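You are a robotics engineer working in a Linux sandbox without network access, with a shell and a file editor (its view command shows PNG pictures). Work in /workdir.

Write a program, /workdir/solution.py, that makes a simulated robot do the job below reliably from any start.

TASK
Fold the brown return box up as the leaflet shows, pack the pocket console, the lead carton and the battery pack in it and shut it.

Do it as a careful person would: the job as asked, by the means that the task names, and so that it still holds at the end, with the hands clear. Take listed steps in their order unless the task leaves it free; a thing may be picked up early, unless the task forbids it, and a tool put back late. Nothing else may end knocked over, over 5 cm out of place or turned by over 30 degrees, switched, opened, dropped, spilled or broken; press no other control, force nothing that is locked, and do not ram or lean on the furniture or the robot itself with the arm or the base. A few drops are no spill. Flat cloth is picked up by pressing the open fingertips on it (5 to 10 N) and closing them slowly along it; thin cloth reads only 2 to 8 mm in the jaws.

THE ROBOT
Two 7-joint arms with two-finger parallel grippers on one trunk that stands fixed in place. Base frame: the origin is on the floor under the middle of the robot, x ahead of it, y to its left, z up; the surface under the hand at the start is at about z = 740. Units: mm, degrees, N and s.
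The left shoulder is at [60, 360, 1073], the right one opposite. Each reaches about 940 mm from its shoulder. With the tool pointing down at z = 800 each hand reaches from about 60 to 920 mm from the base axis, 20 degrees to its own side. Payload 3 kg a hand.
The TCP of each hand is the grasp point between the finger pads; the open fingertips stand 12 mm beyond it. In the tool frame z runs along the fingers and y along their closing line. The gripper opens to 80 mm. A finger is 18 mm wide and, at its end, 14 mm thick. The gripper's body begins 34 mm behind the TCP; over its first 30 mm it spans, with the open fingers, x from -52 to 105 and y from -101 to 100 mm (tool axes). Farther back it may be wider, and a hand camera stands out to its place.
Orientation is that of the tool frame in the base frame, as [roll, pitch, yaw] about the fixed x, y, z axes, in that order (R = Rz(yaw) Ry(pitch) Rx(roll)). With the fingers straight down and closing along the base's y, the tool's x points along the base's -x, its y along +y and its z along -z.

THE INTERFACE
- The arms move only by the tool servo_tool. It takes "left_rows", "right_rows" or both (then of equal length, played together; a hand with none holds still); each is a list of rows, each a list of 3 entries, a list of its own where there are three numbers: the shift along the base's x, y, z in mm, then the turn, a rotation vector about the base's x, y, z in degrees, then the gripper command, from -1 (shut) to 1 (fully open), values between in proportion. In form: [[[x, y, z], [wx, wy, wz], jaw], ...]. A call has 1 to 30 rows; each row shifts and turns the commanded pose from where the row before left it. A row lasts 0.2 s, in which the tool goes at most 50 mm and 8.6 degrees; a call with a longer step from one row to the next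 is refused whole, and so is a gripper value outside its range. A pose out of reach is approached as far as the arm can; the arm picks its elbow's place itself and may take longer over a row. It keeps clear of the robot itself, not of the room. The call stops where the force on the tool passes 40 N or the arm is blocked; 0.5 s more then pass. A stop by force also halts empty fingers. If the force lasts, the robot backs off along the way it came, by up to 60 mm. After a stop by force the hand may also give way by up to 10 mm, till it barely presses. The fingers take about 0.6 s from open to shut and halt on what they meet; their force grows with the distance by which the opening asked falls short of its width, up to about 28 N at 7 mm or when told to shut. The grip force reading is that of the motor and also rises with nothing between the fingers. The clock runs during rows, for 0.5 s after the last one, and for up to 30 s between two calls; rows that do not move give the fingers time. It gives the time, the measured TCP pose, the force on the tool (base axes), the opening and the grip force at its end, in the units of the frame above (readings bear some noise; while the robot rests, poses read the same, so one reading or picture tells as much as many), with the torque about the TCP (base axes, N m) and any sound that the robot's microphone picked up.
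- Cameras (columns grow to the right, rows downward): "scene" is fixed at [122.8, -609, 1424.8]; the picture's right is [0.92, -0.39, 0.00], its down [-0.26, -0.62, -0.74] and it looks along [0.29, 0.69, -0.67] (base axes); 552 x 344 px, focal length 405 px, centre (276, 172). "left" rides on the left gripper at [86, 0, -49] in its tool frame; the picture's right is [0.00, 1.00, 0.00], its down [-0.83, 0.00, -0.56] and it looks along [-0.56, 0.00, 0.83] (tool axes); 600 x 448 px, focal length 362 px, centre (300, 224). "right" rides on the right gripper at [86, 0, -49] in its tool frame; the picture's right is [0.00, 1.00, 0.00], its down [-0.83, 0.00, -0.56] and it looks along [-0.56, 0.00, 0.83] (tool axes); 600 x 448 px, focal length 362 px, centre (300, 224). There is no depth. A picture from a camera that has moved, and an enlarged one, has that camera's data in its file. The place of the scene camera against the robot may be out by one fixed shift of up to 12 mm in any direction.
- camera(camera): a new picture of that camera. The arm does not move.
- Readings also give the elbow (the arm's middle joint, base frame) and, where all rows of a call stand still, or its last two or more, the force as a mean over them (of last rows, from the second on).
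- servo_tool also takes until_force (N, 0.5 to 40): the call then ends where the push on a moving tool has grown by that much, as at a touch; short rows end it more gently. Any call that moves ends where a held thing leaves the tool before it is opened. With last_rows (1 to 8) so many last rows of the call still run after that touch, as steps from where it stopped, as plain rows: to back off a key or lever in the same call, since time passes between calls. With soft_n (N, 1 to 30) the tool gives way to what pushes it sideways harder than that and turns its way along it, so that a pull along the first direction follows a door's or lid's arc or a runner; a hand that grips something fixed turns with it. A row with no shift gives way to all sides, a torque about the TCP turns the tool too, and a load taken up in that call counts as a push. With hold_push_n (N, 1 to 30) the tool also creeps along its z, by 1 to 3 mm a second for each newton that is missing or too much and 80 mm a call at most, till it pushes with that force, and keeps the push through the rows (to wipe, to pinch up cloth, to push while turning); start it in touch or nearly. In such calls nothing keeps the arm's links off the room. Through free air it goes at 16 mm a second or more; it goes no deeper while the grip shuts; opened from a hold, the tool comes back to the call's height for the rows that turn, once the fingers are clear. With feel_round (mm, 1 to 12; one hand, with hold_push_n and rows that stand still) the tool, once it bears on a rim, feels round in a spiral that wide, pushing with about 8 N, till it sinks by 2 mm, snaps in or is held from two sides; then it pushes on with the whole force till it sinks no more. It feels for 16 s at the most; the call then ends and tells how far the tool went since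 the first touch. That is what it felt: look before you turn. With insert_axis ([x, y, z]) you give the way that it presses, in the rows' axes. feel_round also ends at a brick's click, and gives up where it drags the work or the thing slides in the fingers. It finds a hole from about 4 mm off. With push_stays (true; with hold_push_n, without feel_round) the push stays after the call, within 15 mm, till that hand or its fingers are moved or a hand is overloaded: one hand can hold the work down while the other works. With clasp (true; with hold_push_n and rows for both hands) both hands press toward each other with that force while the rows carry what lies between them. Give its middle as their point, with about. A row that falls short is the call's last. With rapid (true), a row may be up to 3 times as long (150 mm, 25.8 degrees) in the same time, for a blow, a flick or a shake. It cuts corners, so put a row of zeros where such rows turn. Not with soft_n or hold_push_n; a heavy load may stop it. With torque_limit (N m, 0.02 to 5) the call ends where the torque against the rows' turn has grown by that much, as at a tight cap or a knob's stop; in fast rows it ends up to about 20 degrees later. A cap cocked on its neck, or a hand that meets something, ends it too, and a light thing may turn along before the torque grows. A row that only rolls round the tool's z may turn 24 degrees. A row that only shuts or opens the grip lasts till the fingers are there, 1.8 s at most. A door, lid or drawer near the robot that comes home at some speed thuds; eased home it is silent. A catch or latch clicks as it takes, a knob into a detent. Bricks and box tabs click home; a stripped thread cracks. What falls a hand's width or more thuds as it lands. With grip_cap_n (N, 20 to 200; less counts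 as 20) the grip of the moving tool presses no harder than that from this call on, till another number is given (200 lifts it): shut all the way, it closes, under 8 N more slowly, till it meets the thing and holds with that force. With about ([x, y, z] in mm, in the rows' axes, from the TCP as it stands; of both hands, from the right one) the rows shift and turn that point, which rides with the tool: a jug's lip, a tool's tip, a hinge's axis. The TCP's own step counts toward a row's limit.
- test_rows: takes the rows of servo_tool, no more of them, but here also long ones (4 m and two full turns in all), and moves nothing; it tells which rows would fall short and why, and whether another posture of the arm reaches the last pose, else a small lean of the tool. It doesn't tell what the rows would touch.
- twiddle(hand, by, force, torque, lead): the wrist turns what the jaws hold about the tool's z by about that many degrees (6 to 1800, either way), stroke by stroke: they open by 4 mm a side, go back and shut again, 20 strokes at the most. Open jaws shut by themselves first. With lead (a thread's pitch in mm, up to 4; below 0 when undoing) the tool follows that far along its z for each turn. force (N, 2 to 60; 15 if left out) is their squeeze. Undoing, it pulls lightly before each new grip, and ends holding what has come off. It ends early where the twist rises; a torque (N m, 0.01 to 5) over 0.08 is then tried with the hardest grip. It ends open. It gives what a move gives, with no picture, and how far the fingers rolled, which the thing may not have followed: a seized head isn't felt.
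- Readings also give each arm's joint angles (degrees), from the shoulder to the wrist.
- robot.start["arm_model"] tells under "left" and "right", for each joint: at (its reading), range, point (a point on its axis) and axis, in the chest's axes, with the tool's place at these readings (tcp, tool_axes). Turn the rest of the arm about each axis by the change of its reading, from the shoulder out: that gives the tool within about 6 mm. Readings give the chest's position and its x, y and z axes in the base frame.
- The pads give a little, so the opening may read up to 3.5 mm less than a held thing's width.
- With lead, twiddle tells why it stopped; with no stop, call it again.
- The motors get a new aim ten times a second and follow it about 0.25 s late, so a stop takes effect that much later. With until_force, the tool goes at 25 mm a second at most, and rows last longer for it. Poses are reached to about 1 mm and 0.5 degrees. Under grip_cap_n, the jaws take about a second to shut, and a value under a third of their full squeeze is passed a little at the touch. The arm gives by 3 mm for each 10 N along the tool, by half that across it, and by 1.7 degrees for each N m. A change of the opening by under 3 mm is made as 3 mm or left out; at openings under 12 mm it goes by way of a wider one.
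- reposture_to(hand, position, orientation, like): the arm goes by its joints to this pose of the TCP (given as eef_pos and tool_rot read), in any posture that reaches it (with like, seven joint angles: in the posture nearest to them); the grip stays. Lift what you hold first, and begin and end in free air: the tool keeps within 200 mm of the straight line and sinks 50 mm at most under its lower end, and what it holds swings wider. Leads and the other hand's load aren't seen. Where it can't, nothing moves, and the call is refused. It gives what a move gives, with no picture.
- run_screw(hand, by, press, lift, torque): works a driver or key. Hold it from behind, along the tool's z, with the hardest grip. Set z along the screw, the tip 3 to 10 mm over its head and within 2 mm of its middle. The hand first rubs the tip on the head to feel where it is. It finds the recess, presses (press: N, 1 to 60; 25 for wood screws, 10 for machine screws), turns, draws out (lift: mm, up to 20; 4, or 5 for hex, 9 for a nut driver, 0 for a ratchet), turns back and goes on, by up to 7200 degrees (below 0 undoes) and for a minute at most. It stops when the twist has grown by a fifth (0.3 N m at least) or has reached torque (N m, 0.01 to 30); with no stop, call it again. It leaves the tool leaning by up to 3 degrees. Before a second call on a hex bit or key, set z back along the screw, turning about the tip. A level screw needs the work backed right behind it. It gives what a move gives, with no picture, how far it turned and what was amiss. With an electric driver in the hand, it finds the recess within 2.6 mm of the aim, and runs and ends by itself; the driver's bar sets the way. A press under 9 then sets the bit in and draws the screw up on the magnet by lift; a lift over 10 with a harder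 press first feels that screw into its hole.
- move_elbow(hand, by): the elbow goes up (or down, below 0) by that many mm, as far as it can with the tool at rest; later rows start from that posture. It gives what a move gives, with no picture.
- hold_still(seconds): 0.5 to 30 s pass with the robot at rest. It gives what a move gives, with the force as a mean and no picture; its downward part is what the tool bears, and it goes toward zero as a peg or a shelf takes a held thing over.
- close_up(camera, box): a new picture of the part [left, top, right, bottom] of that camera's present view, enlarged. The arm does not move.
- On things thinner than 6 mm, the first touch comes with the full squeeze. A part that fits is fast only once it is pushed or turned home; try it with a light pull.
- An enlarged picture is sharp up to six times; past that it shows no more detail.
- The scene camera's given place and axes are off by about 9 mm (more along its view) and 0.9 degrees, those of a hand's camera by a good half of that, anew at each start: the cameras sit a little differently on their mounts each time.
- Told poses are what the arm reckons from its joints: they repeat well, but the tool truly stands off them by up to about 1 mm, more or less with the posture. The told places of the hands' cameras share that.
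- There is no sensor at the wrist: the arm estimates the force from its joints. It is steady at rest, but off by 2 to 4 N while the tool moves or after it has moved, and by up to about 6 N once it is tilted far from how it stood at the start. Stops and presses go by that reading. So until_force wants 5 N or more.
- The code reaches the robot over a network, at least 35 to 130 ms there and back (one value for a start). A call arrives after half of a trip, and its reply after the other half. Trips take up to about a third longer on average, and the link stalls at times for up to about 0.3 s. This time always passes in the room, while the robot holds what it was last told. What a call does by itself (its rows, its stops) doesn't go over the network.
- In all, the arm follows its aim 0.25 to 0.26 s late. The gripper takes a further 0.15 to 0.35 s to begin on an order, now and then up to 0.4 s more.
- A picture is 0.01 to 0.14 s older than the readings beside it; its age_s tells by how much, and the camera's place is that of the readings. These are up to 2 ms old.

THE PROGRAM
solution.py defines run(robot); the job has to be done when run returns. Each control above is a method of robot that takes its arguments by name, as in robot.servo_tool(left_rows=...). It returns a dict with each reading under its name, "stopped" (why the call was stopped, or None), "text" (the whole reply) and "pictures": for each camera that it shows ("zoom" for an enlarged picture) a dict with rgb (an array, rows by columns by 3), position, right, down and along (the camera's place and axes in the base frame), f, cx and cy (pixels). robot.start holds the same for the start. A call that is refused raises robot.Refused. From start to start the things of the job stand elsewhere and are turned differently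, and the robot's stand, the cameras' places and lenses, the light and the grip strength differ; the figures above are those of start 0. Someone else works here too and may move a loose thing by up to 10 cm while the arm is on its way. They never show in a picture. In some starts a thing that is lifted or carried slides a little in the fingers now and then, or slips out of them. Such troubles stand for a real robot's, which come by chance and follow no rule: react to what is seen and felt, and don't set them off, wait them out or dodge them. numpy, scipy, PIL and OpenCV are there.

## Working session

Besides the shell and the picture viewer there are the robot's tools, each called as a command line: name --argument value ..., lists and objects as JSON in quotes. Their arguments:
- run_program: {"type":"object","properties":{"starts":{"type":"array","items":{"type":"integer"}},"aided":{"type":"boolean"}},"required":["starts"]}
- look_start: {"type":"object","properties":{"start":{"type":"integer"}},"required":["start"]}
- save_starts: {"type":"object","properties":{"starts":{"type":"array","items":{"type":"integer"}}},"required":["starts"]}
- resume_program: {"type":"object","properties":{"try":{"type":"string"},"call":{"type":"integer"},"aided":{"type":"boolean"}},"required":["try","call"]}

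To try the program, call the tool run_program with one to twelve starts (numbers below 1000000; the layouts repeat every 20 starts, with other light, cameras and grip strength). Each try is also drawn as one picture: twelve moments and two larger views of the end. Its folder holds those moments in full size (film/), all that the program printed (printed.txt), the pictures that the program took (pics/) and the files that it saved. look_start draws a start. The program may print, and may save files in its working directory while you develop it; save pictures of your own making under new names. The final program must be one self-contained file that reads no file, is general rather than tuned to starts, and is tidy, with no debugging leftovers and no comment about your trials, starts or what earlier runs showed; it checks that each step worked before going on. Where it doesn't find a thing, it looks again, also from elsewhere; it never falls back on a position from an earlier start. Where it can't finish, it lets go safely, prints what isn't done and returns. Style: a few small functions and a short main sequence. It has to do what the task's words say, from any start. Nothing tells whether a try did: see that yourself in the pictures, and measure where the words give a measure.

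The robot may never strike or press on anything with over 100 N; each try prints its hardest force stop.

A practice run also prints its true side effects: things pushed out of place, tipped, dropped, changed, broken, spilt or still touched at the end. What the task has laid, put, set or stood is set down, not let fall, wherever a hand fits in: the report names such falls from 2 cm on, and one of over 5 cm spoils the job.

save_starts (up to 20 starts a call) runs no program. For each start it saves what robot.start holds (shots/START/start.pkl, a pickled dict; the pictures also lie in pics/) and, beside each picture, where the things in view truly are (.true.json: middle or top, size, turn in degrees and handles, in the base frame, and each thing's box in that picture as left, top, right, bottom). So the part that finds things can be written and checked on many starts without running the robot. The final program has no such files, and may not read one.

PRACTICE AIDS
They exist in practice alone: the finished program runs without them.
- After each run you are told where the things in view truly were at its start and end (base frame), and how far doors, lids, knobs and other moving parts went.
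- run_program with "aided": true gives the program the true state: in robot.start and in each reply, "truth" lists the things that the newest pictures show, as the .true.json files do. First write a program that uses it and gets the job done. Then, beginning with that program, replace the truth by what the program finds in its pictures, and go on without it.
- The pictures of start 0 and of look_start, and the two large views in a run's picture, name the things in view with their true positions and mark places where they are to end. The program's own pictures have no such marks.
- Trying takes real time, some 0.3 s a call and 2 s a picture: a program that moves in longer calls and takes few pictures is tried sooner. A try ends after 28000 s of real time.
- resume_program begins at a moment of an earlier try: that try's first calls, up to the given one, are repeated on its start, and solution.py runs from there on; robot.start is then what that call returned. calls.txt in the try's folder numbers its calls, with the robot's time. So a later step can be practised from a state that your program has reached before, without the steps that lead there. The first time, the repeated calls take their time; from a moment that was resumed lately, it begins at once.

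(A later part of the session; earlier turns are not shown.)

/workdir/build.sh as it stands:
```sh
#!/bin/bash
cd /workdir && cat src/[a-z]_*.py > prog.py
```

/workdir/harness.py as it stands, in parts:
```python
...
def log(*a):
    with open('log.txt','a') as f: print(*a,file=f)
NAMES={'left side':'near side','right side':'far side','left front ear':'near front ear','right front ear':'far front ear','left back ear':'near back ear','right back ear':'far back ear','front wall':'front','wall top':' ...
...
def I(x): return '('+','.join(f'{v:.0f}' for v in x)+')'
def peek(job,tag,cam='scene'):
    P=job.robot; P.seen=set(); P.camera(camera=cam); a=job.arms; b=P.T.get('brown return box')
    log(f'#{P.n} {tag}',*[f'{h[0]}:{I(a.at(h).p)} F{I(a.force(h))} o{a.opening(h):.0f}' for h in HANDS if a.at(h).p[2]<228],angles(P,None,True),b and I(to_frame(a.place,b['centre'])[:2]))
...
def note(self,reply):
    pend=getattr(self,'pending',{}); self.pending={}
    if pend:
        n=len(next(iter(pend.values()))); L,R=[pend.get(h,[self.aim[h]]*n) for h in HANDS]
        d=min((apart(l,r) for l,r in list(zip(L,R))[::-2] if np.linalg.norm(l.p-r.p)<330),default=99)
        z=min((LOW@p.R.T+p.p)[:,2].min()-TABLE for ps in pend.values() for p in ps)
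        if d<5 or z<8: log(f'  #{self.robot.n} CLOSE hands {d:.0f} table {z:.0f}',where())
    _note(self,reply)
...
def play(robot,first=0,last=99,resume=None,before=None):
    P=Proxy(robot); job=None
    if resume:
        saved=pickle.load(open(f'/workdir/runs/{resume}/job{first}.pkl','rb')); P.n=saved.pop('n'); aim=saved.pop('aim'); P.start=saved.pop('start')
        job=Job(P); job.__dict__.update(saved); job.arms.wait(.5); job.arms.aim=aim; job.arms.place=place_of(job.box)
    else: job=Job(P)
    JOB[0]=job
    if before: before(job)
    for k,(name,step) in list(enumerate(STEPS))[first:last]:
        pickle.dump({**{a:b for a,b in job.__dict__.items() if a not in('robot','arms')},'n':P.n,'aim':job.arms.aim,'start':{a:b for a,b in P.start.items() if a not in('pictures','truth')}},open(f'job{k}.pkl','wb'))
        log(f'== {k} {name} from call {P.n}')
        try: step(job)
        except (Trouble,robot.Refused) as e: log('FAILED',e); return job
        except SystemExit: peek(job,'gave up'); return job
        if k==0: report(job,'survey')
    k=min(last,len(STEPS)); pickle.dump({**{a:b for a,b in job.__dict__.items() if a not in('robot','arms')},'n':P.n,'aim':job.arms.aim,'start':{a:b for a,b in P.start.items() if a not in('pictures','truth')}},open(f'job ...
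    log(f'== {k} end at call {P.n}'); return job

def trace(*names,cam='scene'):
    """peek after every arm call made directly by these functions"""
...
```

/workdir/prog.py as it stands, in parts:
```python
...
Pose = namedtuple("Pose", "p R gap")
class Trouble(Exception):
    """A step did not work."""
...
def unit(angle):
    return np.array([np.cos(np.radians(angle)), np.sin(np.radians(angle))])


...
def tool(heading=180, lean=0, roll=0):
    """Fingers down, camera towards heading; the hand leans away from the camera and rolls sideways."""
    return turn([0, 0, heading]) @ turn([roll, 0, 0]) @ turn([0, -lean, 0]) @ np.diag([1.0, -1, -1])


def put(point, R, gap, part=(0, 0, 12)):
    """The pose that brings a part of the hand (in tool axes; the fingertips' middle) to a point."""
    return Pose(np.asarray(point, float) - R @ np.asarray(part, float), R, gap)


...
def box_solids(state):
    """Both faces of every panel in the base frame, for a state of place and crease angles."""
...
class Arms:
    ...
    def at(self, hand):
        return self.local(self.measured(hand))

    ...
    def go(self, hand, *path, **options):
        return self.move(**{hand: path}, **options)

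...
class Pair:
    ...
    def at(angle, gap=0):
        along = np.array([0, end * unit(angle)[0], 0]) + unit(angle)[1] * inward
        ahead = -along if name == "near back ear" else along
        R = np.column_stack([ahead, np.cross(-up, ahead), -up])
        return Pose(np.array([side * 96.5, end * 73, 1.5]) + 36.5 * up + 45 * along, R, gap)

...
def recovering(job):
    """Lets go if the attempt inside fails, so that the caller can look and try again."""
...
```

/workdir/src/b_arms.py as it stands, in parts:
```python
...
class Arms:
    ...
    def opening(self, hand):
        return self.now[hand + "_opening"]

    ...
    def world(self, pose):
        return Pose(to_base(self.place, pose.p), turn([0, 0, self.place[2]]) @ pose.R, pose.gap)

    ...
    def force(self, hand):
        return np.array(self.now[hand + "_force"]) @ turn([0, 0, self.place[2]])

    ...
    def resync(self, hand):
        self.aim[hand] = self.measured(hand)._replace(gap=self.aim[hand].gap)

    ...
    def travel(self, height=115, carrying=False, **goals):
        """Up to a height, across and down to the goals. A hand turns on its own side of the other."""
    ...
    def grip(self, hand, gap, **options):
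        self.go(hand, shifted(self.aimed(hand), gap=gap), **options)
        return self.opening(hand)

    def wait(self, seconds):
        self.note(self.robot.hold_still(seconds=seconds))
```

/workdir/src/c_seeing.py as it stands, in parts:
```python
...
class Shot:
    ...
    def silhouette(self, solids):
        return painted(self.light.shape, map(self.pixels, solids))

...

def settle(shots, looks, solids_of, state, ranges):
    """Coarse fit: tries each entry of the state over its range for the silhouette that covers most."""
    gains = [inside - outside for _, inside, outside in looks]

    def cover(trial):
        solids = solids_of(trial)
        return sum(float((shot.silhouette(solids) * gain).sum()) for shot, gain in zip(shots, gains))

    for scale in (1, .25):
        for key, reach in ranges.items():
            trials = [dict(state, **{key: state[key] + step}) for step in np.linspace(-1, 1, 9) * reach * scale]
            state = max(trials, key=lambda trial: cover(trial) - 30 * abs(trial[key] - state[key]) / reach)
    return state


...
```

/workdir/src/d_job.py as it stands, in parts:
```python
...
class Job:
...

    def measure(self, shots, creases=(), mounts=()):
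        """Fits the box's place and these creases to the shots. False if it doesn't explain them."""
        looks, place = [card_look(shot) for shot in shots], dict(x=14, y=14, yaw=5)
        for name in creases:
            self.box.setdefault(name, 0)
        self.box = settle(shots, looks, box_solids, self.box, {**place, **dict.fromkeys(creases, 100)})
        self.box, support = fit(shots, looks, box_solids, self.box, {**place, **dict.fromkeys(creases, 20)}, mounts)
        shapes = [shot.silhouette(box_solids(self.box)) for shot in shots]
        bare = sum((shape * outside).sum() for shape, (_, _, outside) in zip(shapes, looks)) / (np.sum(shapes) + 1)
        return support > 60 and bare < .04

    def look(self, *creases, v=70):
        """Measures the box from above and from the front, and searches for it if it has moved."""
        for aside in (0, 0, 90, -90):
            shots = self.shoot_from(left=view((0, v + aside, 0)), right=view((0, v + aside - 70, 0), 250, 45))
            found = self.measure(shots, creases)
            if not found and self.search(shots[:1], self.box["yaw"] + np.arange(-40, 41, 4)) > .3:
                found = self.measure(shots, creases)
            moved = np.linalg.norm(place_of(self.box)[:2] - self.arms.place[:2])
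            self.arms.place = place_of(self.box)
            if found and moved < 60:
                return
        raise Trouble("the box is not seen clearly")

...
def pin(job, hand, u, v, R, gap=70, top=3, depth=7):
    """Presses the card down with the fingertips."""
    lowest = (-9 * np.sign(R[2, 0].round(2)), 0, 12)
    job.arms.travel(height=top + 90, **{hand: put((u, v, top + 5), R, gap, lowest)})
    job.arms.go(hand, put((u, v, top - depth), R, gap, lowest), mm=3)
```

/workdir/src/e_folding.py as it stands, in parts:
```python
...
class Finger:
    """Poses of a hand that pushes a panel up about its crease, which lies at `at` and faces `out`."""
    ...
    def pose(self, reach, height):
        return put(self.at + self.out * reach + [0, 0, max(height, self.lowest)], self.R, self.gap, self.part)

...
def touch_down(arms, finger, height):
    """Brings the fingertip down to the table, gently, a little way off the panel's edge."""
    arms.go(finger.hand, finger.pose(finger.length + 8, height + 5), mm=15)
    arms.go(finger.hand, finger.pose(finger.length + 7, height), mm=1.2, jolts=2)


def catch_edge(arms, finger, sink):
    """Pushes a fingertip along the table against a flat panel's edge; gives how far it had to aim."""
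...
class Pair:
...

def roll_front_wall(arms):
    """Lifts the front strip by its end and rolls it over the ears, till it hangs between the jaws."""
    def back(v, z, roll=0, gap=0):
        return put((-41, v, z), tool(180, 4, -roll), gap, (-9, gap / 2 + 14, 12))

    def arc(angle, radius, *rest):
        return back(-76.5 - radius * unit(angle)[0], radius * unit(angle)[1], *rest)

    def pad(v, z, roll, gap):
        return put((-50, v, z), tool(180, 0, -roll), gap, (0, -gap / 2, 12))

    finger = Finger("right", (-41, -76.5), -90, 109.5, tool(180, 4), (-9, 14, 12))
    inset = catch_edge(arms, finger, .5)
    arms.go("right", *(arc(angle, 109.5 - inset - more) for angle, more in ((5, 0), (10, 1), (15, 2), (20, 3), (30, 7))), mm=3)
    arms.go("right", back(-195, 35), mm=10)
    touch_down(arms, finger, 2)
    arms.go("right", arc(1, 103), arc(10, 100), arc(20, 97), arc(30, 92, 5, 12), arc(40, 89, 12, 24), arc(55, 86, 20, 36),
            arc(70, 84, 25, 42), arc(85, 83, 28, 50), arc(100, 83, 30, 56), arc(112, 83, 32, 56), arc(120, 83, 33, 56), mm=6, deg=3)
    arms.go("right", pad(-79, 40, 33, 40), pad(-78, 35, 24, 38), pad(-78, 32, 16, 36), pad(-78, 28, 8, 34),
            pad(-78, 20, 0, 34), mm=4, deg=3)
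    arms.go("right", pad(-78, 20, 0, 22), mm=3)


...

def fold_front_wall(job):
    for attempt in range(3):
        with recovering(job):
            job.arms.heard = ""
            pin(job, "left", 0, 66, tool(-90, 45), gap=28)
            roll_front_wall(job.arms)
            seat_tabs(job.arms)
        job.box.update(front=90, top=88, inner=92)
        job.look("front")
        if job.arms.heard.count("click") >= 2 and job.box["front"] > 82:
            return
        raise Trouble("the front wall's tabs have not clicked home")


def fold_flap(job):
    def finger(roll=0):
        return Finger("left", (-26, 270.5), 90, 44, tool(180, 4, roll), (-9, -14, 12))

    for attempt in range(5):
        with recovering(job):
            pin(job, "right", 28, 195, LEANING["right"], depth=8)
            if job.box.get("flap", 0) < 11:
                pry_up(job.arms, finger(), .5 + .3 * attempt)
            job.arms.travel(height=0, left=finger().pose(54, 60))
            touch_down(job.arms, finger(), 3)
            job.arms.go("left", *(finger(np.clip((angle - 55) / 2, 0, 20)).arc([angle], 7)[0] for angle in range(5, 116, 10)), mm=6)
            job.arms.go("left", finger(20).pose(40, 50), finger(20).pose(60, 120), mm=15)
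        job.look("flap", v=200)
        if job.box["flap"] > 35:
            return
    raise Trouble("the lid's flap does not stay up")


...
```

```bash
cd /workdir; grep -n "" runs/064_start36/calls.txt | sed -n '165,171p'; cat > solution.py <<'E'
import sys; sys.path.insert(0,'/workdir')
from harness import *
def test(job):
    arms=job.arms
    def astride(height, gap): return Pose(np.array([-50, -73, height]), tool(), gap)
    arms.aim['left']=arms.world(put((0,66,-4),tool(-90,45),28,(-9,0,12))); arms.resync('right'); arms.aim['right']=arms.world(Pose(np.array([-50,-73.5,32]),tool(),0))
    for gap in (11,10,12):
        arms.go('right',astride(28,16)); arms.grip('right',gap); peek(job,f'gap {gap} {arms.opening("right")}')
        for z in (19,15): arms.go('right',astride(z,gap),mm=1.5); peek(job,f'z {z}')
        if 'click' in arms.heard: break
    arms.go('right',astride(12,gap),mm=1.5); peek(job,'z 12')
    arms.go("right", astride(30, 40), mm=4); peek(job,'open')
def run(robot):
    play(robot,4,4,'057_start36',test)
E
```

```text
165:165 349.5 s camera
166:166 351.6 s servo_tool
167:167 351.6 s camera
168:168 354.1 s hold_still
169:169 354.2 s camera
170:170 355.4 s servo_tool
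171:171 355.4 s camera
```

resume_program --try "064_start36" --call 169 --aided true

```text
start 36: the program ran to its end; ended at 375 s after 26 calls; force stops 1, the hardest at 40 N; side effects: parcel is still touched; parcel inner is still touched; parcel left back ear is still touched; picture: runs/065_start36/film.png
truly, at the start (base frame, mm): brown return box middle [474.0, 181.0, 741.0], turned 23.0 degrees; pocket console middle [527.0, -152.0, 757.0], turned -179.0 degrees; brown return box inside top [474.0, 182.0, 743.0], turned 23.0 degrees; lead carton middle [525.0, -242.0, 758.0], turned 174.0 degrees; battery pack middle [522.0, -327.0, 756.0], turned -176.0 degrees; order board middle [525.0, -232.0, 744.0], turned 178.0 degrees; brown return box right side middle [586.0, 229.0, 741.0], turned to 0.0 degrees (shut 90.0, open 0.0); brown return box front wall middle [515.0, 87.0, 741.0], turned to -0.0 degrees (shut 90.0, open 0.0); brown return box back wall middle [434.0, 274.0, 741.0], turned to -0.0 degrees (shut 90.0, open 0.0); brown return box wall top middle [527.0, 60.0, 741.0], turned to -0.0 degrees (shut 90.0, open 0.0); brown return box right back ear middle [546.0, 323.0, 741.0], turned to 0.0 degrees (shut 90.0, open 0.0); brown return box right front ear middle [627.0, 135.0, 741.0], turned to -0.0 degrees (shut 90.0, open 0.0); brown return box inner wall middle [538.0, 34.0, 741.0], turned to -0.0 degrees (shut 90.0, open 0.0); yellow cloth middle [749.0, -314.0, 766.0], its own corners [[750.0, -332.0, 741.0], [741.0, -208.0, 741.0], [727.0, -393.0, 755.0], [770.0, -427.0, 741.0]], 20% lying open; red power lead middle [576.0, -524.0, 743.0]; brown return box left back ear middle [322.0, 225.0, 741.0], turned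 to 0.0 degrees (shut 90.0, open 0.0)
truly, at the end (base frame, mm): brown return box middle [454.0, 121.0, 741.0], turned -1.0 degrees; pocket console middle [527.0, -152.0, 757.0], turned -179.0 degrees; brown return box inside top [454.0, 123.0, 743.0], turned -1.0 degrees; lead carton middle [525.0, -242.0, 758.0], turned 174.0 degrees; battery pack middle [522.0, -327.0, 756.0], turned -176.0 degrees; brown return box left front ear middle [385.0, 49.0, 768.0], turned to 89.4 degrees (shut 90.0, open 0.0); brown return box back wall middle [455.0, 223.0, 742.0], turned to 0.0 degrees (shut 90.0, open 0.0); brown return box front wall middle [453.0, 44.0, 767.0], turned to 88.1 degrees (shut 90.0, open 0.0); brown return box inner wall middle [453.0, 60.0, 774.0], turned to 97.1 degrees (shut 90.0, open 0.0); brown return box wall top middle [453.0, 46.0, 794.0], turned to 58.9 degrees (shut 90.0, open 0.0); brown return box left back ear middle [386.0, 199.0, 768.0], turned to 82.5 degrees (shut 90.0, open 0.0); brown return box right back ear middle [524.0, 197.0, 768.0], turned to 83.6 degrees (shut 90.0, open 0.0); brown return box left side middle [357.0, 122.0, 767.0], turned to 88.1 degrees (shut 90.0, open 0.0); brown return box right side middle [551.0, 120.0, 767.0], turned to 88.3 degrees (shut 90.0, open 0.0); brown return box right front ear middle [521.0, 47.0, 768.0], turned to 89.4 degrees (shut 90.0, open 0.0); brown return box lid middle [456.0, 320.0, 742.0], turned to -0.0 degrees (shut 90.0, open 0.0)
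truly, parts that move: brown return box right side turns from 90 (shut) to 0 (open) degrees: 0 at the start, 0 to 91.2 on the way, 88.3 at the end; brown return box front wall turns from 90 (shut) to 0 (open) degrees: -0 at the start, -0 to 90.6 on the way, 88.1 at the end; brown return box back wall turns from 90 (shut) to 0 (open) degrees: -0 at the start, -0.1 to -0 on the way, 0 at the end; brown return box wall top turns from 90 (shut) to 0 (open) degrees: -0 at the start, -0.2 to 69.4 on the way, 58.9 at the end; brown return box right back ear turns from 90 (shut) to 0 (open) degrees: 0 at the start, 0 to 83.8 on the way, 83.6 at the end; brown return box right front ear turns from 90 (shut) to 0 (open) degrees: -0 at the start, -0 to 91.5 on the way, 89.4 at the end; brown return box inner wall turns from 90 (shut) to 0 (open) degrees: -0 at the start, -0 to 114.8 on the way, 97.1 at the end; brown return box left back ear turns from 90 (shut) to 0 (open) degrees: 0 at the start, 0 to 84 on the way, 82.5 at the end
```

```bash
cd /workdir; ./l 200 90
```

```text
/workdir/runs/065_start36
#145 gap 11 10.9 l:(2,69,17) F(3,4,24) o28 r:(-50,-72,29) F(1,3,1) o11 ns=88 fs=88 nfe=90 ffe=90 nbe=83 fbe=84 front=90 top=65 inner=113 (2,1)
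#147 z 19 l:(2,69,17) F(4,4,23) o28 r:(-50,-72,22) F(-5,-1,11) o11  (2,1)
#149 z 15 l:(2,69,17) F(4,4,23) o28 r:(-50,-72,22) F(-4,-2,17) o11 top=68 inner=110 (2,1)
#152 gap 10 9.6 l:(2,69,18) F(3,3,24) o28 r:(-49,-73,28) F(-0,0,-1) o10 top=64 inner=115 (2,-0)
#154 z 19 l:(2,69,18) F(3,3,23) o28 r:(-50,-73,22) F(-2,-3,10) o10  (2,-0)
#156 z 15 l:(2,69,18) F(3,3,23) o28 r:(-49,-72,22) F(-4,-5,18) o10 top=67 inner=111 (2,-0)
#159 gap 12 12.2 l:(2,68,18) F(3,3,24) o28 r:(-50,-72,28) F(-1,3,-0) o12 top=63 (2,-0)
#161 z 19 l:(2,68,18) F(3,3,23) o28 r:(-49,-72,22) F(-4,-1,9) o12 top=65 (2,-0)
#163 z 15 l:(2,68,18) F(3,3,23) o28 r:(-49,-72,22) F(-5,-2,16) o12 top=68 inner=108 (2,-0)
#165 z 12 l:(2,68,18) F(4,3,22) o28 r:(-49,-72,22) F(-7,-5,24) o12  (2,-0)
#167 open l:(2,68,18) F(3,3,24) o28 r:(-50,-72,30) F(0,2,1) o40 top=59 inner=97 (2,-0)
== 4 end at call 167
```

```bash
cd /workdir; python3 - <<'E'
s=open('src/e_folding.py').read()
old=s[s.index('    arms.go("right", pad(-79, 40, 33, 40)'):s.index('def fold_front_wall')]
new='''    arms.go("right", pad(-79, 40, 33, 40), pad(-79, 45, 35, 26), mm=4)
    arms.go("right", pad(-79, 27, 35, 26), mm=3)
    arms.wait(4)
    arms.go("right", pad(-78, 30, 24, 36), pad(-78, 28, 8, 34), pad(-78, 20, 0, 34), mm=4, deg=3)
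    arms.go("right", pad(-78, 20, 0, 22), mm=3)


def seat_tabs(arms):
    """Squeezes the doubled wall flat and presses its top with the palm, so that the tabs enter their slots."""
    def astride(height, gap):
        return Pose(np.array([-50, -73, height]), tool(), gap)

    arms.go("right", astride(32, 0), mm=1.5)
    arms.wait(3)
    if not 6 < arms.opening("right") < 13:
        raise Trouble("the front wall is not doubled over")
    for gap in (11, 10, 12):
        arms.go("right", astride(28, 16))
        arms.grip("right", gap)
        arms.go("right", astride(13, gap), mm=1.5)
        if arms.heard.count("click") >= 2:
            break
    arms.wait(1)
    arms.go("right", astride(30, 40), mm=4)


'''
s=s.replace(old,new)
open('src/e_folding.py','w').write(s)
E
./build.sh; cat > solution.py <<'E'
import sys; sys.path.insert(0,'/workdir')
from harness import *
def run(robot):
    trace('roll_front_wall','seat_tabs','fold_flap','fold_back_wall')
    play(robot,4,9,'057_start36',lambda job:job.box.update({'near front ear':84,'far front ear':84}))
E
sed -i 's/if d<5 or z<8/if d<5 or z<5/' harness.py
```

```text
(no output)
```

resume_program --try "057_start36" --call 141 --aided true

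```text
start 36: the program ran to its end; ended at 365 s after 35 calls; force stops 1, the hardest at 40 N; side effects: none; picture: runs/066_start36/film.png
truly, at the start (base frame, mm): brown return box middle [474.0, 181.0, 741.0], turned 23.0 degrees; pocket console middle [527.0, -152.0, 757.0], turned -179.0 degrees; brown return box inside top [474.0, 182.0, 743.0], turned 23.0 degrees; lead carton middle [525.0, -242.0, 758.0], turned 174.0 degrees; battery pack middle [522.0, -327.0, 756.0], turned -176.0 degrees; order board middle [525.0, -232.0, 744.0], turned 178.0 degrees; brown return box right side middle [586.0, 229.0, 741.0], turned to 0.0 degrees (shut 90.0, open 0.0); brown return box front wall middle [515.0, 87.0, 741.0], turned to -0.0 degrees (shut 90.0, open 0.0); brown return box back wall middle [434.0, 274.0, 741.0], turned to -0.0 degrees (shut 90.0, open 0.0); brown return box wall top middle [527.0, 60.0, 741.0], turned to -0.0 degrees (shut 90.0, open 0.0); brown return box right back ear middle [546.0, 323.0, 741.0], turned to 0.0 degrees (shut 90.0, open 0.0); brown return box right front ear middle [627.0, 135.0, 741.0], turned to -0.0 degrees (shut 90.0, open 0.0); brown return box inner wall middle [538.0, 34.0, 741.0], turned to -0.0 degrees (shut 90.0, open 0.0); yellow cloth middle [749.0, -314.0, 766.0], its own corners [[750.0, -332.0, 741.0], [741.0, -208.0, 741.0], [727.0, -393.0, 755.0], [770.0, -427.0, 741.0]], 20% lying open; red power lead middle [576.0, -524.0, 743.0]; brown return box left back ear middle [322.0, 225.0, 741.0], turned to 0.0 degrees (shut 90.0, open 0.0)
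truly, at the end (base frame, mm): brown return box middle [453.0, 125.0, 742.0], turned -1.0 degrees; pocket console middle [527.0, -152.0, 757.0], turned -179.0 degrees; brown return box inside top [454.0, 127.0, 743.0], turned -1.0 degrees; lead carton middle [525.0, -242.0, 758.0], turned 174.0 degrees; battery pack middle [522.0, -327.0, 756.0], turned -176.0 degrees; brown return box left front ear middle [383.0, 51.0, 769.0], turned to 84.2 degrees (shut 90.0, open 0.0); brown return box inner wall middle [450.0, -33.0, 750.0], turned to 4.8 degrees (shut 90.0, open 0.0); brown return box wall top middle [451.0, -6.0, 742.0], turned to 12.2 degrees (shut 90.0, open 0.0); brown return box front wall middle [451.0, 23.0, 742.0], turned to 0.0 degrees (shut 90.0, open 0.0); brown return box right front ear middle [520.0, 47.0, 768.0], turned to 83.0 degrees (shut 90.0, open 0.0); brown return box left side middle [355.0, 127.0, 767.0], turned to 86.2 degrees (shut 90.0, open 0.0); brown return box left back ear middle [385.0, 203.0, 769.0], turned to 84.0 degrees (shut 90.0, open 0.0); brown return box right back ear middle [525.0, 201.0, 768.0], turned to 81.5 degrees (shut 90.0, open 0.0); brown return box back wall middle [456.0, 227.0, 742.0], turned to -0.0 degrees (shut 90.0, open 0.0); brown return box right side middle [551.0, 123.0, 767.0], turned to 87.5 degrees (shut 90.0, open 0.0); brown return box lid middle [458.0, 324.0, 742.0], turned to 0.0 degrees (shut 90.0, open 0.0)
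truly, parts that move: brown return box right side turns from 90 (shut) to 0 (open) degrees: 0 at the start, 0 to 90.4 on the way, 87.5 at the end; brown return box front wall turns from 90 (shut) to 0 (open) degrees: -0 at the start, -0 to 9.4 on the way, 0 at the end; brown return box back wall turns from 90 (shut) to 0 (open) degrees: -0 at the start, -0.1 to 0.1 on the way, -0 at the end; brown return box wall top turns from 90 (shut) to 0 (open) degrees: -0 at the start, -0.2 to 19 on the way, 12.2 at the end; brown return box right back ear turns from 90 (shut) to 0 (open) degrees: 0 at the start, 0 to 89.8 on the way, 81.5 at the end; brown return box right front ear turns from 90 (shut) to 0 (open) degrees: -0 at the start, -0 to 83.5 on the way, 83 at the end; brown return box inner wall turns from 90 (shut) to 0 (open) degrees: -0 at the start, -0.2 to 14.5 on the way, 4.8 at the end; brown return box left back ear turns from 90 (shut) to 0 (open) degrees: 0 at the start, 0 to 97 on the way, 84 at the end
```

```bash
cd /workdir; ./l 200 90
```

```text
/workdir/runs/066_start36
== 4 fold the front wall from call 142
#152 roll_front_wall:774 l:(3,68,18) F(1,2,21) o28 r:(-49,-176,59) F(-4,-10,3) o0 ns=87 fs=88 nfe=84 ffe=83 nbe=90 fbe=86 front=9 top=19 inner=14 (2,7)
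#154 roll_front_wall:775 l:(3,68,18) F(0,2,22) o28 r:(-49,-209,47) F(-2,0,-1) o0 front=0 top=4 inner=-0 (2,7)
#159 roll_front_wall:777 l:(3,69,18) F(1,2,23) o28 r:(-50,-78,58) F(2,-0,-1) o56 nbe=97 fbe=90 top=16 inner=5 (1,10)
#161 roll_front_wall:779 l:(3,69,17) F(1,3,22) o28 r:(-51,-75,62) F(-1,1,2) o26  (1,10)
#163 roll_front_wall:780 l:(3,69,17) F(1,3,22) o28 r:(-51,-77,44) F(2,-2,3) o26 nfe=82 top=12 (1,10)
#165 roll_front_wall:781 l:(3,69,17) F(1,3,22) o28 r:(-51,-75,43) F(1,1,1) o26  (1,10)
#167 roll_front_wall:782 l:(3,69,17) F(1,2,22) o28 r:(-51,-61,31) F(-1,-0,1) o33  (1,10)
#169 roll_front_wall:783 l:(3,69,17) F(1,3,22) o28 r:(-51,-67,31) F(-0,-2,1) o22  (1,10)
  #170 stopped in row 3 (left hand): the force on the tool passed its limit at 40 N (the readings are  <fold_front_wall:811/seat_tabs:791> [-0.2, 1.3, 2.4] [-0.6, -2.1, -0.4]
PRINT Looking again: a move was stopped: stopped in row 3 (left hand): the force on the tool passed its limit at 40 N (the readings are from after the stop); the commanded pose is now the measured one
#176 t365  look [453. 126.  -1.] err[-0.1  0.6 -0.3] F24 nfe=84 nbe=84(87) fbe=82 top=12(88) inner=5(92)
FAILED the front wall's tabs have not clicked home
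```

```bash
cd /workdir; python3 - <<'E'
s=open('src/e_folding.py').read()
old=s[s.index('def roll_front_wall'):s.index('def seat_tabs')]
new='''STRIP = ("front", "top", "inner")
STRIP_FINGER = Finger("right", (-41, -76.5), -90, 109.5, tool(180, 4), (-9, 14, 12))


def behind_strip(angle, radius, roll=0, gap=0):
    """The back of the inner fingertip at an angle and radius about the front crease."""
    cos, sin = unit(angle)
    return put((-41, -76.5 - radius * cos, radius * sin), tool(180, 4, -roll), gap, (-9, gap / 2 + 14, 12))


def pry_strip(arms, sink):
    """Lifts the end of the strip that makes the front wall, so that it stays ajar."""
    radius = STRIP_FINGER.length - catch_edge(arms, STRIP_FINGER, sink)
    arms.go("right", *(behind_strip(angle, radius - less) for angle, less in (
        (5, 0), (10, 1), (15, 2), (20, 3), (30, 8), (36, 14), (40, 20))), mm=3.5)
    arms.wait(2)
    arms.go("right", STRIP_FINGER.pose(115, 50), mm=12)


def roll_strip(arms, curled):
    """Rolls the strip up and over the ears, till it hangs between the jaws."""
    def pad(v, z, roll, gap):
        return put((-50, v, z), tool(180, 0, -roll), gap, (0, -gap / 2, 12))

    if curled:
        arms.travel(right=pad(-132, 26, 38, 80))
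        arms.go("right", pad(-80, 34, 35, 60), mm=5)
    else:
        arms.travel(right=STRIP_FINGER.pose(117, 15))
        touch_down(arms, STRIP_FINGER, 3)
        arms.go("right", *(behind_strip(*stage) for stage in (
            (2, 100), (10, 97), (20, 94), (30, 90, 5, 12), (40, 88, 12, 24), (55, 86, 20, 36), (70, 84, 25, 42),
            (85, 83, 28, 50), (100, 83, 30, 56), (120, 83, 33, 56))), mm=6, deg=3)
    arms.go("right", pad(-79, 40, 33, 40), pad(-79, 45, 35, 26), mm=4)
    arms.go("right", pad(-79, 27, 35, 26), mm=3)
    arms.wait(4)
    arms.go("right", pad(-78, 30, 24, 36), pad(-78, 28, 8, 34), pad(-78, 20, 0, 34), mm=4, deg=3)
    arms.go("right", pad(-78, 20, 0, 22), mm=3)


'''
s=s.replace(old,new)
old=s[s.index('def fold_front_wall'):s.index('def fold_flap')]
new='''def fold_front_wall(job):
    shapes = [dict(zip(STRIP, angles)) for angles in ((0, 0, 0), (3, 20, 8), (52, 55, 60), (90, 88, 92))]
    job.arms.heard = ""
    for attempt in range(6):
        angles = [job.box.get(name, 0) for name in STRIP]
        with recovering(job):
            pin(job, "left", 0, 66, tool(-90, 45), gap=28)
            if sum(angles) < 12:
                pry_strip(job.arms, .5 + .3 * attempt)
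            else:
                roll_strip(job.arms, curled=angles[0] > 30)
                seat_tabs(job.arms)
        seated = job.arms.heard.count("click") >= 2
        job.look(*STRIP[:1 if seated else 3], shapes=shapes[3:] if seated else shapes[:3])
        if seated and job.box["front"] > 82:
            return
    raise Trouble("the front wall's tabs have not clicked home")


'''
s=s.replace(old,new)
open('src/e_folding.py','w').write(s)

s=open('src/c_seeing.py').read()
s=s.replace('''def settle(shots, looks, solids_of, state, ranges):
    """Coarse fit: tries each entry of the state over its range for the silhouette that covers most."""''','''def settle(shots, looks, solids_of, states, ranges):
    """Coarse fit: takes the likeliest state and tries each entry over its range for the best silhouette."""''')
s=s.replace('''    for scale in (1, .25):
''','''    state = max(states, key=cover)
    for scale in (1, .25):
''')
open('src/c_seeing.py','w').write(s)
s=open('src/d_job.py').read()
s=s.replace('''    def measure(self, shots, creases=(), mounts=()):''','''    def measure(self, shots, creases=(), shapes=({},), mounts=()):''')
s=s.replace('''        for name in creases:
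            self.box.setdefault(name, 0)
        self.box = settle(shots, looks, box_solids, self.box,''','''        states = [{**dict.fromkeys(creases, 0), **self.box, **shape} for shape in shapes]
        self.box = settle(shots, looks, box_solids, states,''')
s=s.replace('''        shapes = [shot.silhouette(box_solids(self.box)) for shot in shots]
        bare = sum((shape * outside).sum() for shape, (_, _, outside) in zip(shapes, looks)) / (np.sum(shapes) + 1)''','''        masks = [shot.silhouette(box_solids(self.box)) for shot in shots]
        bare = sum((mask * outside).sum() for mask, (_, _, outside) in zip(masks, looks)) / (np.sum(masks) + 1)''')
s=s.replace("def look(self, *creases, v=70):","def look(self, *creases, v=70, shapes=({},)):").replace("found = self.measure(shots, creases)","found = self.measure(shots, creases, shapes)")
open('src/d_job.py','w').write(s)
E
./build.sh; sed -i "s/trace(.*/trace('pry_strip','roll_strip','seat_tabs','fold_flap','fold_back_wall')/" solution.py
```

```text
(no output)
```

resume_program --try "057_start36" --call 141 --aided true

```text
start 36: the program ran to its end; ended at 431 s after 79 calls; force stops 2, the hardest at 40 N; side effects: parcel is still touched; parcel front is still touched; parcel inner is still touched; picture: runs/067_start36/film.png
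truly, at the start (base frame, mm): brown return box middle [474.0, 181.0, 741.0], turned 23.0 degrees; pocket console middle [527.0, -152.0, 757.0], turned -179.0 degrees; brown return box inside top [474.0, 182.0, 743.0], turned 23.0 degrees; lead carton middle [525.0, -242.0, 758.0], turned 174.0 degrees; battery pack middle [522.0, -327.0, 756.0], turned -176.0 degrees; order board middle [525.0, -232.0, 744.0], turned 178.0 degrees; brown return box right side middle [586.0, 229.0, 741.0], turned to 0.0 degrees (shut 90.0, open 0.0); brown return box front wall middle [515.0, 87.0, 741.0], turned to -0.0 degrees (shut 90.0, open 0.0); brown return box back wall middle [434.0, 274.0, 741.0], turned to -0.0 degrees (shut 90.0, open 0.0); brown return box wall top middle [527.0, 60.0, 741.0], turned to -0.0 degrees (shut 90.0, open 0.0); brown return box right back ear middle [546.0, 323.0, 741.0], turned to 0.0 degrees (shut 90.0, open 0.0); brown return box right front ear middle [627.0, 135.0, 741.0], turned to -0.0 degrees (shut 90.0, open 0.0); brown return box inner wall middle [538.0, 34.0, 741.0], turned to -0.0 degrees (shut 90.0, open 0.0); yellow cloth middle [749.0, -314.0, 766.0], its own corners [[750.0, -332.0, 741.0], [741.0, -208.0, 741.0], [727.0, -393.0, 755.0], [770.0, -427.0, 741.0]], 20% lying open; red power lead middle [576.0, -524.0, 743.0]; brown return box left back ear middle [322.0, 225.0, 741.0], turned to 0.0 degrees (shut 90.0, open 0.0)
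truly, at the end (base frame, mm): brown return box middle [455.0, 126.0, 742.0], turned -1.0 degrees; pocket console middle [527.0, -152.0, 757.0], turned -179.0 degrees; brown return box inside top [455.0, 128.0, 743.0], turned -1.0 degrees; lead carton middle [525.0, -242.0, 758.0], turned 174.0 degrees; battery pack middle [522.0, -327.0, 756.0], turned -176.0 degrees; brown return box left front ear middle [386.0, 54.0, 768.0], turned to 89.6 degrees (shut 90.0, open 0.0); brown return box back wall middle [457.0, 228.0, 741.0], turned to 0.0 degrees (shut 90.0, open 0.0); brown return box inner wall middle [454.0, 57.0, 770.0], turned to 108.5 degrees (shut 90.0, open 0.0); brown return box front wall middle [453.0, 49.0, 767.0], turned to 89.8 degrees (shut 90.0, open 0.0); brown return box wall top middle [453.0, 53.0, 794.0], turned to 69.6 degrees (shut 90.0, open 0.0); brown return box right back ear middle [526.0, 201.0, 768.0], turned to 82.7 degrees (shut 90.0, open 0.0); brown return box left back ear middle [388.0, 204.0, 768.0], turned to 83.2 degrees (shut 90.0, open 0.0); brown return box left side middle [358.0, 128.0, 767.0], turned to 88.4 degrees (shut 90.0, open 0.0); brown return box right side middle [552.0, 124.0, 767.0], turned to 88.4 degrees (shut 90.0, open 0.0); brown return box lid middle [459.0, 325.0, 741.0], turned to -0.0 degrees (shut 90.0, open 0.0); brown return box right lid wing middle [571.0, 326.0, 742.0], turned to 0.3 degrees (shut 90.0, open 0.0)
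truly, parts that move: brown return box right side turns from 90 (shut) to 0 (open) degrees: 0 at the start, 0 to 90.4 on the way, 88.4 at the end; brown return box front wall turns from 90 (shut) to 0 (open) degrees: -0 at the start, -0 to 90 on the way, 89.8 at the end; brown return box back wall turns from 90 (shut) to 0 (open) degrees: -0 at the start, -0.1 to 1.4 on the way, 0 at the end; brown return box wall top turns from 90 (shut) to 0 (open) degrees: -0 at the start, -0.2 to 91.2 on the way, 69.6 at the end; brown return box right back ear turns from 90 (shut) to 0 (open) degrees: 0 at the start, 0 to 83.8 on the way, 82.7 at the end; brown return box right front ear turns from 90 (shut) to 0 (open) degrees: -0 at the start, -0 to 92.3 on the way, 89.6 at the end; brown return box inner wall turns from 90 (shut) to 0 (open) degrees: -0 at the start, -0 to 109.5 on the way, 108.5 at the end; brown return box left back ear turns from 90 (shut) to 0 (open) degrees: 0 at the start, 0 to 84.8 on the way, 83.2 at the end
```

```bash
cd /workdir; ./l 200 90
```

```text
/workdir/runs/067_start36
== 4 fold the front wall from call 142
  #149 stopped in row 4 (right hand): the force on the tool passed its limit at 40 N (the readings are <fold_front_wall:828/pry_strip:773/catch_edge:636> [1.3, 3.3, 5.7] [-1.6, -2.1, 1.4]
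#154 pry_strip:774 l:(2,70,17) F(3,6,22) o28 r:(-49,-152,65) F(-0,-4,4) o0 ns=87 fs=88 nfe=84 ffe=83 nbe=85 fbe=83 top=60 inner=17 (1,6)
#156 pry_strip:776 l:(2,70,17) F(3,6,22) o28 r:(-49,-152,65) F(-0,-4,4) o0  (1,6)
#158 pry_strip:777 l:(2,70,17) F(3,7,22) o28 r:(-50,-205,62) F(-1,1,-1) o0 top=30 inner=6 (1,5)
#161 t340  look [452. 126.  -1.] err[-0.2  0.3 -0.1] F24 top=30(21) inner=6(15)
#165 roll_strip:789 l:(1,68,17) F(-2,-0,27) o28 r:(-51,-208,27) F(-2,-0,-0) o0  (0,-0)
#170 roll_strip:791 l:(1,69,17) F(1,1,24) o28 r:(-50,-78,61) F(2,-0,4) o56 ns=85 nfe=92 ffe=91 front=89 top=59 inner=13 (1,1)
#172 roll_strip:794 l:(1,69,17) F(1,1,24) o28 r:(-51,-75,65) F(-0,-1,5) o26  (1,1)
#174 roll_strip:795 l:(1,69,17) F(1,2,24) o28 r:(-51,-74,51) F(-0,0,16) o28 ns=89 top=85 inner=26 (1,1)
#176 roll_strip:796 l:(2,69,17) F(1,2,24) o28 r:(-51,-74,49) F(-0,-0,13) o27 top=91 (1,1)
#178 roll_strip:797 l:(2,69,17) F(1,1,25) o28 r:(-51,-61,35) F(-0,1,4) o34 nfe=90 inner=51 (1,1)
#180 roll_strip:798 l:(2,69,17) F(1,2,24) o28 r:(-51,-66,33) F(-1,2,2) o23 inner=67 (1,1)
#182 seat_tabs:806 l:(2,69,18) F(1,-0,24) o28 r:(-50,-71,34) F(1,7,1) o15 top=76 inner=94 (1,-0)
#184 seat_tabs:807 l:(2,68,18) F(1,-1,24) o28 r:(-50,-72,34) F(1,5,3) o14 inner=96 (1,-0)
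PRINT Looking again: the front wall is not doubled over
#190 t391  look [454. 126.  -1.] err[0.2 0.1 0. ] F27 nfe=90(84) ffe=90(84) top=70(206) inner=109(-33)
#194 roll_strip:786 l:(1,68,18) F(-6,1,25) o28 r:(-51,-108,60) F(2,-2,2) o80  (-0,-0)
#196 roll_strip:787 l:(1,68,18) F(-5,-0,24) o28 r:(-50,-62,61) F(2,-0,1) o60  (-0,-0)
#198 roll_strip:794 l:(1,69,18) F(-4,2,24) o28 r:(-51,-75,62) F(1,-2,-1) o26 front=87 top=53 inner=64 (1,-0)
#200 roll_strip:795 l:(1,69,18) F(-4,2,24) o28 r:(-51,-75,46) F(3,-3,4) o26 top=64 inner=72 (1,-0)
#202 roll_strip:796 l:(1,69,18) F(-4,2,23) o28 r:(-51,-75,45) F(3,-3,4) o26  (1,-0)
#204 roll_strip:797 l:(2,69,18) F(-3,2,26) o28 r:(-51,-61,33) F(-2,-2,2) o33 front=90 top=67 inner=78 (1,-0)
#206 roll_strip:798 l:(1,69,18) F(-3,2,26) o28 r:(-51,-67,32) F(1,-1,-1) o22 top=72 inner=89 (1,-0)
#208 seat_tabs:806 l:(2,69,18) F(-2,2,26) o28 r:(-51,-72,33) F(0,-1,3) o9 inner=110 (1,1)
#210 seat_tabs:807 l:(1,69,18) F(-2,2,26) o28 r:(-51,-72,33) F(1,-0,3) o9  (1,1)
#212 seat_tabs:811 l:(1,69,18) F(-2,2,26) o28 r:(-52,-73,28) F(-0,-1,0) o16 top=70 (1,1)
#214 seat_tabs:812 l:(1,69,18) F(-2,2,26) o28 r:(-51,-73,28) F(-0,-0,1) o11  (1,1)
#216 seat_tabs:813 l:(1,69,18) F(-1,2,25) o28 r:(-50,-72,22) F(-5,-3,23) o11  (1,1)
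#218 seat_tabs:811 l:(1,69,18) F(-2,2,26) o28 r:(-51,-73,28) F(-0,1,1) o16  (1,1)
  #219 stopped in row 1 (left hand): the force on the tool passed its limit at 40 N (the readings are  <fold_front_wall:831/seat_tabs:812/grip:246> [-0.7, 0.3, 4.9] [0.0, 0.5, 1.0]
PRINT Looking again: a move was stopped: stopped in row 1 (left hand): the force on the tool passed its limit at 40 N (the readings are from after the stop); the commanded pose is now the measured one
#220 gave up l:(1,69,18) F(-1,0,5) o28 r:(-51,-73,28) F(-0,0,1) o11  (1,-0)
```

```bash
cd /workdir; cat >> harness.py <<'E'

def fine(job,tag,*keys):
    P=job.robot; P.seen=set(); P.camera(camera='scene'); a=job.arms; inv={v:k for k,v in NAMES.items()}
    log(tag,'r',a.at('right').p,I(a.force('right')),a.opening('right'),a.now['right_finger_force'],[P.T['brown return box '+inv[k]]['now'] if 'brown return box '+inv[k] in P.seen else None for k in keys])
E
cat > solution.py <<'E'
import sys; sys.path.insert(0,'/workdir')
from harness import *
def test(job):
    arms=job.arms; arms.place=np.array([454.,126,-1]); K=('front','top','inner')
    def astride(height, gap,v=-73,roll=0): return Pose(np.array([-50, v, height]), tool(180,0,roll), gap)
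    arms.aim['left']=arms.world(put((0,66,-4),tool(-90,45),28,(-9,0,12))); arms.aim['right']=arms.world(astride(32,0))
    fine(job,'start',*K)
    arms.grip('right',16); fine(job,'open',*K)
    arms.go('right',astride(24,16)); arms.grip('right',0); fine(job,'low pinch',*K)
    arms.go('right',astride(24,0,-74,5),mm=1,deg=1); fine(job,'roll5',*K)
    arms.go('right',astride(24,0,-73,0),mm=1,deg=1); fine(job,'roll0',*K)
    arms.grip('right',30); fine(job,'open',*K)
    arms.go('right',astride(80,30)); arms.go('right',astride(80,0,-69)); arms.go('right',astride(70,0,-69),mm=3); fine(job,'above',*K)
    for z in (66,63,60,58): arms.go('right',astride(z,0,-69+(66-z)/5),mm=1); fine(job,f'press {z}',*K)
    arms.go('right',astride(90,0,-69)); fine(job,'up',*K)
def run(robot):
    play(robot,4,4,'057_start36',test)
E
```

```text
(no output)
```

resume_program --try "067_start36" --call 210 --aided true

```text
start 36: the program ran to its end; ended at 442 s after 27 calls; force stops 1, the hardest at 40 N; side effects: parcel is still touched; picture: runs/068_start36/film.png
truly, at the start (base frame, mm): brown return box middle [474.0, 181.0, 741.0], turned 23.0 degrees; pocket console middle [527.0, -152.0, 757.0], turned -179.0 degrees; brown return box inside top [474.0, 182.0, 743.0], turned 23.0 degrees; lead carton middle [525.0, -242.0, 758.0], turned 174.0 degrees; battery pack middle [522.0, -327.0, 756.0], turned -176.0 degrees; order board middle [525.0, -232.0, 744.0], turned 178.0 degrees; brown return box right side middle [586.0, 229.0, 741.0], turned to 0.0 degrees (shut 90.0, open 0.0); brown return box front wall middle [515.0, 87.0, 741.0], turned to -0.0 degrees (shut 90.0, open 0.0); brown return box back wall middle [434.0, 274.0, 741.0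], turned to -0.0 degrees (shut 90.0, open 0.0); brown return box wall top middle [527.0, 60.0, 741.0], turned to -0.0 degrees (shut 90.0, open 0.0); brown return box right back ear middle [546.0, 323.0, 741.0], turned to 0.0 degrees (shut 90.0, open 0.0); brown return box right front ear middle [627.0, 135.0, 741.0], turned to -0.0 degrees (shut 90.0, open 0.0); brown return box inner wall middle [538.0, 34.0, 741.0], turned to -0.0 degrees (shut 90.0, open 0.0); yellow cloth middle [749.0, -314.0, 766.0], its own corners [[750.0, -332.0, 741.0], [741.0, -208.0, 741.0], [727.0, -393.0, 755.0], [770.0, -427.0, 741.0]], 20% lying open; red power lead middle [576.0, -524.0, 743.0]; brown return box left back ear middle [322.0, 225.0, 741.0], turned to 0.0 degrees (shut 90.0, open 0.0)
truly, at the end (base frame, mm): brown return box middle [455.0, 126.0, 741.0], turned -1.0 degrees; pocket console middle [527.0, -152.0, 757.0], turned -179.0 degrees; brown return box inside top [455.0, 128.0, 743.0], turned -1.0 degrees; lead carton middle [525.0, -242.0, 758.0], turned 174.0 degrees; battery pack middle [522.0, -327.0, 756.0], turned -176.0 degrees; brown return box back wall middle [458.0, 228.0, 741.0], turned to 0.0 degrees (shut 90.0, open 0.0); brown return box wall top middle [454.0, 53.0, 794.0], turned to 69.7 degrees (shut 90.0, open 0.0); brown return box left front ear middle [386.0, 54.0, 768.0], turned to 89.6 degrees (shut 90.0, open 0.0); brown return box right back ear middle [526.0, 201.0, 768.0], turned to 82.4 degrees (shut 90.0, open 0.0); brown return box left back ear middle [388.0, 204.0, 768.0], turned to 83.2 degrees (shut 90.0, open 0.0); brown return box inner wall middle [454.0, 57.0, 770.0], turned to 108.3 degrees (shut 90.0, open 0.0); brown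 return box front wall middle [454.0, 49.0, 767.0], turned to 89.7 degrees (shut 90.0, open 0.0); brown return box left side middle [358.0, 128.0, 767.0], turned to 88.4 degrees (shut 90.0, open 0.0); brown return box right side middle [552.0, 124.0, 767.0], turned to 88.4 degrees (shut 90.0, open 0.0); brown return box lid middle [460.0, 325.0, 742.0], turned to -0.0 degrees (shut 90.0, open 0.0); brown return box right front ear middle [521.0, 51.0, 768.0], turned to 89.6 degrees (shut 90.0, open 0.0)
truly, parts that move: brown return box right side turns from 90 (shut) to 0 (open) degrees: 0 at the start, 0 to 90.4 on the way, 88.4 at the end; brown return box front wall turns from 90 (shut) to 0 (open) degrees: -0 at the start, -0 to 90.5 on the way, 89.7 at the end; brown return box back wall turns from 90 (shut) to 0 (open) degrees: -0 at the start, -0.1 to 1.4 on the way, 0 at the end; brown return box wall top turns from 90 (shut) to 0 (open) degrees: -0 at the start, -0.2 to 91.2 on the way, 69.7 at the end; brown return box right back ear turns from 90 (shut) to 0 (open) degrees: 0 at the start, 0 to 83.8 on the way, 82.4 at the end; brown return box right front ear turns from 90 (shut) to 0 (open) degrees: -0 at the start, -0 to 92.3 on the way, 89.6 at the end; brown return box inner wall turns from 90 (shut) to 0 (open) degrees: -0 at the start, -0 to 110.2 on the way, 108.3 at the end; brown return box left back ear turns from 90 (shut) to 0 (open) degrees: 0 at the start, 0 to 84.8 on the way, 83.2 at the end
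```

```bash
cd /workdir; ./l 200 90
```

```text
/workdir/runs/068_start36
start r [-51.  -72.2  32.7] (1,-0,3) 9.1 30.8 [90.0, 70.6, 109.5]
open r [-51.2 -72.5  31.7] (0,-0,-0) 16.1 0.0 [89.8, 69.6, 108.7]
low pinch r [-51.3 -72.6  24.5] (-2,-1,-0) 9.1 31.3 [90.0, 69.9, 110.2]
roll5 r [-51.1 -72.7  25.5] (-2,1,4) 9.6 32.0 [90.5, 73.1, 107.1]
roll0 r [-50.9 -73.   24.7] (-2,-3,2) 9.1 30.3 [90.0, 70.4, 109.7]
open r [-50.9 -72.   24.7] (-1,-2,1) 30.2 0.1 [89.8, 69.6, 108.7]
above r [-51.3 -68.7  70.5] (0,-0,-1) 0.0 22.7 [89.8, 69.6, 108.6]
press 66 r [-50.5 -68.2  68.3] (-1,-1,5) 0.0 23.5 [89.8, 69.6, 108.5]
press 63 r [-49.7 -67.3  67. ] (-1,-1,9) 0.0 23.0 [89.8, 69.7, 108.4]
press 60 r [-49.7 -67.2  66.8] (-1,-2,16) 0.0 23.2 [89.8, 69.7, 108.3]
press 58 r [-49.7 -67.1  66.6] (-3,-3,21) 0.0 23.1 [89.8, 69.8, 108.2]
up r [-51.  -69.3  89.5] (0,-2,2) 0.0 23.1 [89.7, 69.7, 108.3]
== 4 end at call 168
```

```bash
cd /workdir; cat > solution.py <<'E'
import sys; sys.path.insert(0,'/workdir')
from harness import *
def test(job):
    arms=job.arms; arms.place=np.array([454.,126,-1]); K=('front','top','inner')
    def astride(height, gap,v=-73,roll=0): return Pose(np.array([-50, v, height]), tool(180,0,roll), gap)
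    arms.aim['left']=arms.world(put((0,66,-4),tool(-90,45),28,(-9,0,12))); arms.aim['right']=arms.world(astride(32,0))
    arms.grip('right',16)
    for k in range(3):
        arms.go('right',astride(25,16),deg=4); arms.grip('right',0); fine(job,'pinch',*K)
        arms.go('right',astride(24,0,-73,8),deg=1.5); fine(job,'roll',*K)
        arms.grip('right',17); fine(job,'open',*K)
    arms.go('right',astride(25,16),deg=4); arms.go('right',astride(13,16,-72),mm=1.5); fine(job,'palm',*K)
    arms.go('right',astride(80,30)); arms.go('right',astride(80,0,-69)); arms.go('right',astride(70,0,-69),mm=3); fine(job,'above',*K)
    for z in (60,57): arms.go('right',astride(z,0,-69+(66-z)/5),mm=1); fine(job,f'press {z}',*K)
    arms.go('right',astride(90,0,-69)); fine(job,'up',*K)
def run(robot):
    play(robot,4,4,'057_start36',test)
E
```

```text
(no output)
```

resume_program --try "067_start36" --call 210 --aided true

```text
start 36: the program ran to its end; ended at 456 s after 36 calls; force stops 0; side effects: parcel is still touched; parcel right back ear is still touched; picture: runs/069_start36/film.png
truly, at the start (base frame, mm): brown return box middle [474.0, 181.0, 741.0], turned 23.0 degrees; pocket console middle [527.0, -152.0, 757.0], turned -179.0 degrees; brown return box inside top [474.0, 182.0, 743.0], turned 23.0 degrees; lead carton middle [525.0, -242.0, 758.0], turned 174.0 degrees; battery pack middle [522.0, -327.0, 756.0], turned -176.0 degrees; order board middle [525.0, -232.0, 744.0], turned 178.0 degrees; brown return box right side middle [586.0, 229.0, 741.0], turned to 0.0 degrees (shut 90.0, open 0.0); brown return box front wall middle [515.0, 87.0, 741.0], turned to -0.0 degrees (shut 90.0, open 0.0); brown return box back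 wall middle [434.0, 274.0, 741.0], turned to -0.0 degrees (shut 90.0, open 0.0); brown return box wall top middle [527.0, 60.0, 741.0], turned to -0.0 degrees (shut 90.0, open 0.0); brown return box right back ear middle [546.0, 323.0, 741.0], turned to 0.0 degrees (shut 90.0, open 0.0); brown return box right front ear middle [627.0, 135.0, 741.0], turned to -0.0 degrees (shut 90.0, open 0.0); brown return box inner wall middle [538.0, 34.0, 741.0], turned to -0.0 degrees (shut 90.0, open 0.0); yellow cloth middle [749.0, -314.0, 766.0], its own corners [[750.0, -332.0, 741.0], [741.0, -208.0, 741.0], [727.0, -393.0, 755.0], [770.0, -427.0, 741.0]], 20% lying open; red power lead middle [576.0, -524.0, 743.0]; brown return box left back ear middle [322.0, 225.0, 741.0], turned to 0.0 degrees (shut 90.0, open 0.0)
truly, at the end (base frame, mm): brown return box middle [455.0, 126.0, 741.0], turned -1.0 degrees; pocket console middle [527.0, -152.0, 757.0], turned -179.0 degrees; brown return box inside top [455.0, 128.0, 743.0], turned -1.0 degrees; lead carton middle [525.0, -242.0, 758.0], turned 174.0 degrees; battery pack middle [522.0, -327.0, 756.0], turned -176.0 degrees; brown return box back wall middle [458.0, 228.0, 742.0], turned to 0.0 degrees (shut 90.0, open 0.0); brown return box left front ear middle [386.0, 54.0, 767.0], turned to 89.6 degrees (shut 90.0, open 0.0); brown return box wall top middle [453.0, 53.0, 793.0], turned to 85.8 degrees (shut 90.0, open 0.0); brown return box right back ear middle [526.0, 201.0, 768.0], turned to 82.9 degrees (shut 90.0, open 0.0); brown return box left back ear middle [389.0, 204.0, 767.0], turned to 83.2 degrees (shut 90.0, open 0.0); brown return box inner wall middle [454.0, 56.0, 768.0], turned to 93.4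 degrees (shut 90.0, open 0.0); brown return box front wall middle [453.0, 49.0, 767.0], turned to 89.5 degrees (shut 90.0, open 0.0); brown return box left side middle [358.0, 128.0, 767.0], turned to 89.1 degrees (shut 90.0, open 0.0); brown return box right side middle [552.0, 124.0, 767.0], turned to 88.9 degrees (shut 90.0, open 0.0); brown return box lid middle [460.0, 325.0, 742.0], turned to -0.0 degrees (shut 90.0, open 0.0); brown return box right lid wing middle [572.0, 326.0, 742.0], turned to 0.3 degrees (shut 90.0, open 0.0)
truly, parts that move: brown return box right side turns from 90 (shut) to 0 (open) degrees: 0 at the start, 0 to 88.9 on the way, 88.9 at the end; brown return box front wall turns from 90 (shut) to 0 (open) degrees: -0 at the start, -0 to 90.6 on the way, 89.5 at the end; brown return box back wall turns from 90 (shut) to 0 (open) degrees: -0 at the start, -0 to 0.5 on the way, 0 at the end; brown return box wall top turns from 90 (shut) to 0 (open) degrees: -0 at the start, -0 to 85.8 on the way, 85.8 at the end; brown return box right back ear turns from 90 (shut) to 0 (open) degrees: 0 at the start, 0 to 83.1 on the way, 82.9 at the end; brown return box right front ear turns from 90 (shut) to 0 (open) degrees: -0 at the start, -0 to -0 on the way, -0 at the end; brown return box inner wall turns from 90 (shut) to 0 (open) degrees: -0 at the start, -0 to 109.9 on the way, 93.4 at the end; brown return box left back ear turns from 90 (shut) to 0 (open) degrees: 0 at the start, 0 to 83.2 on the way, 83.2 at the end
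```

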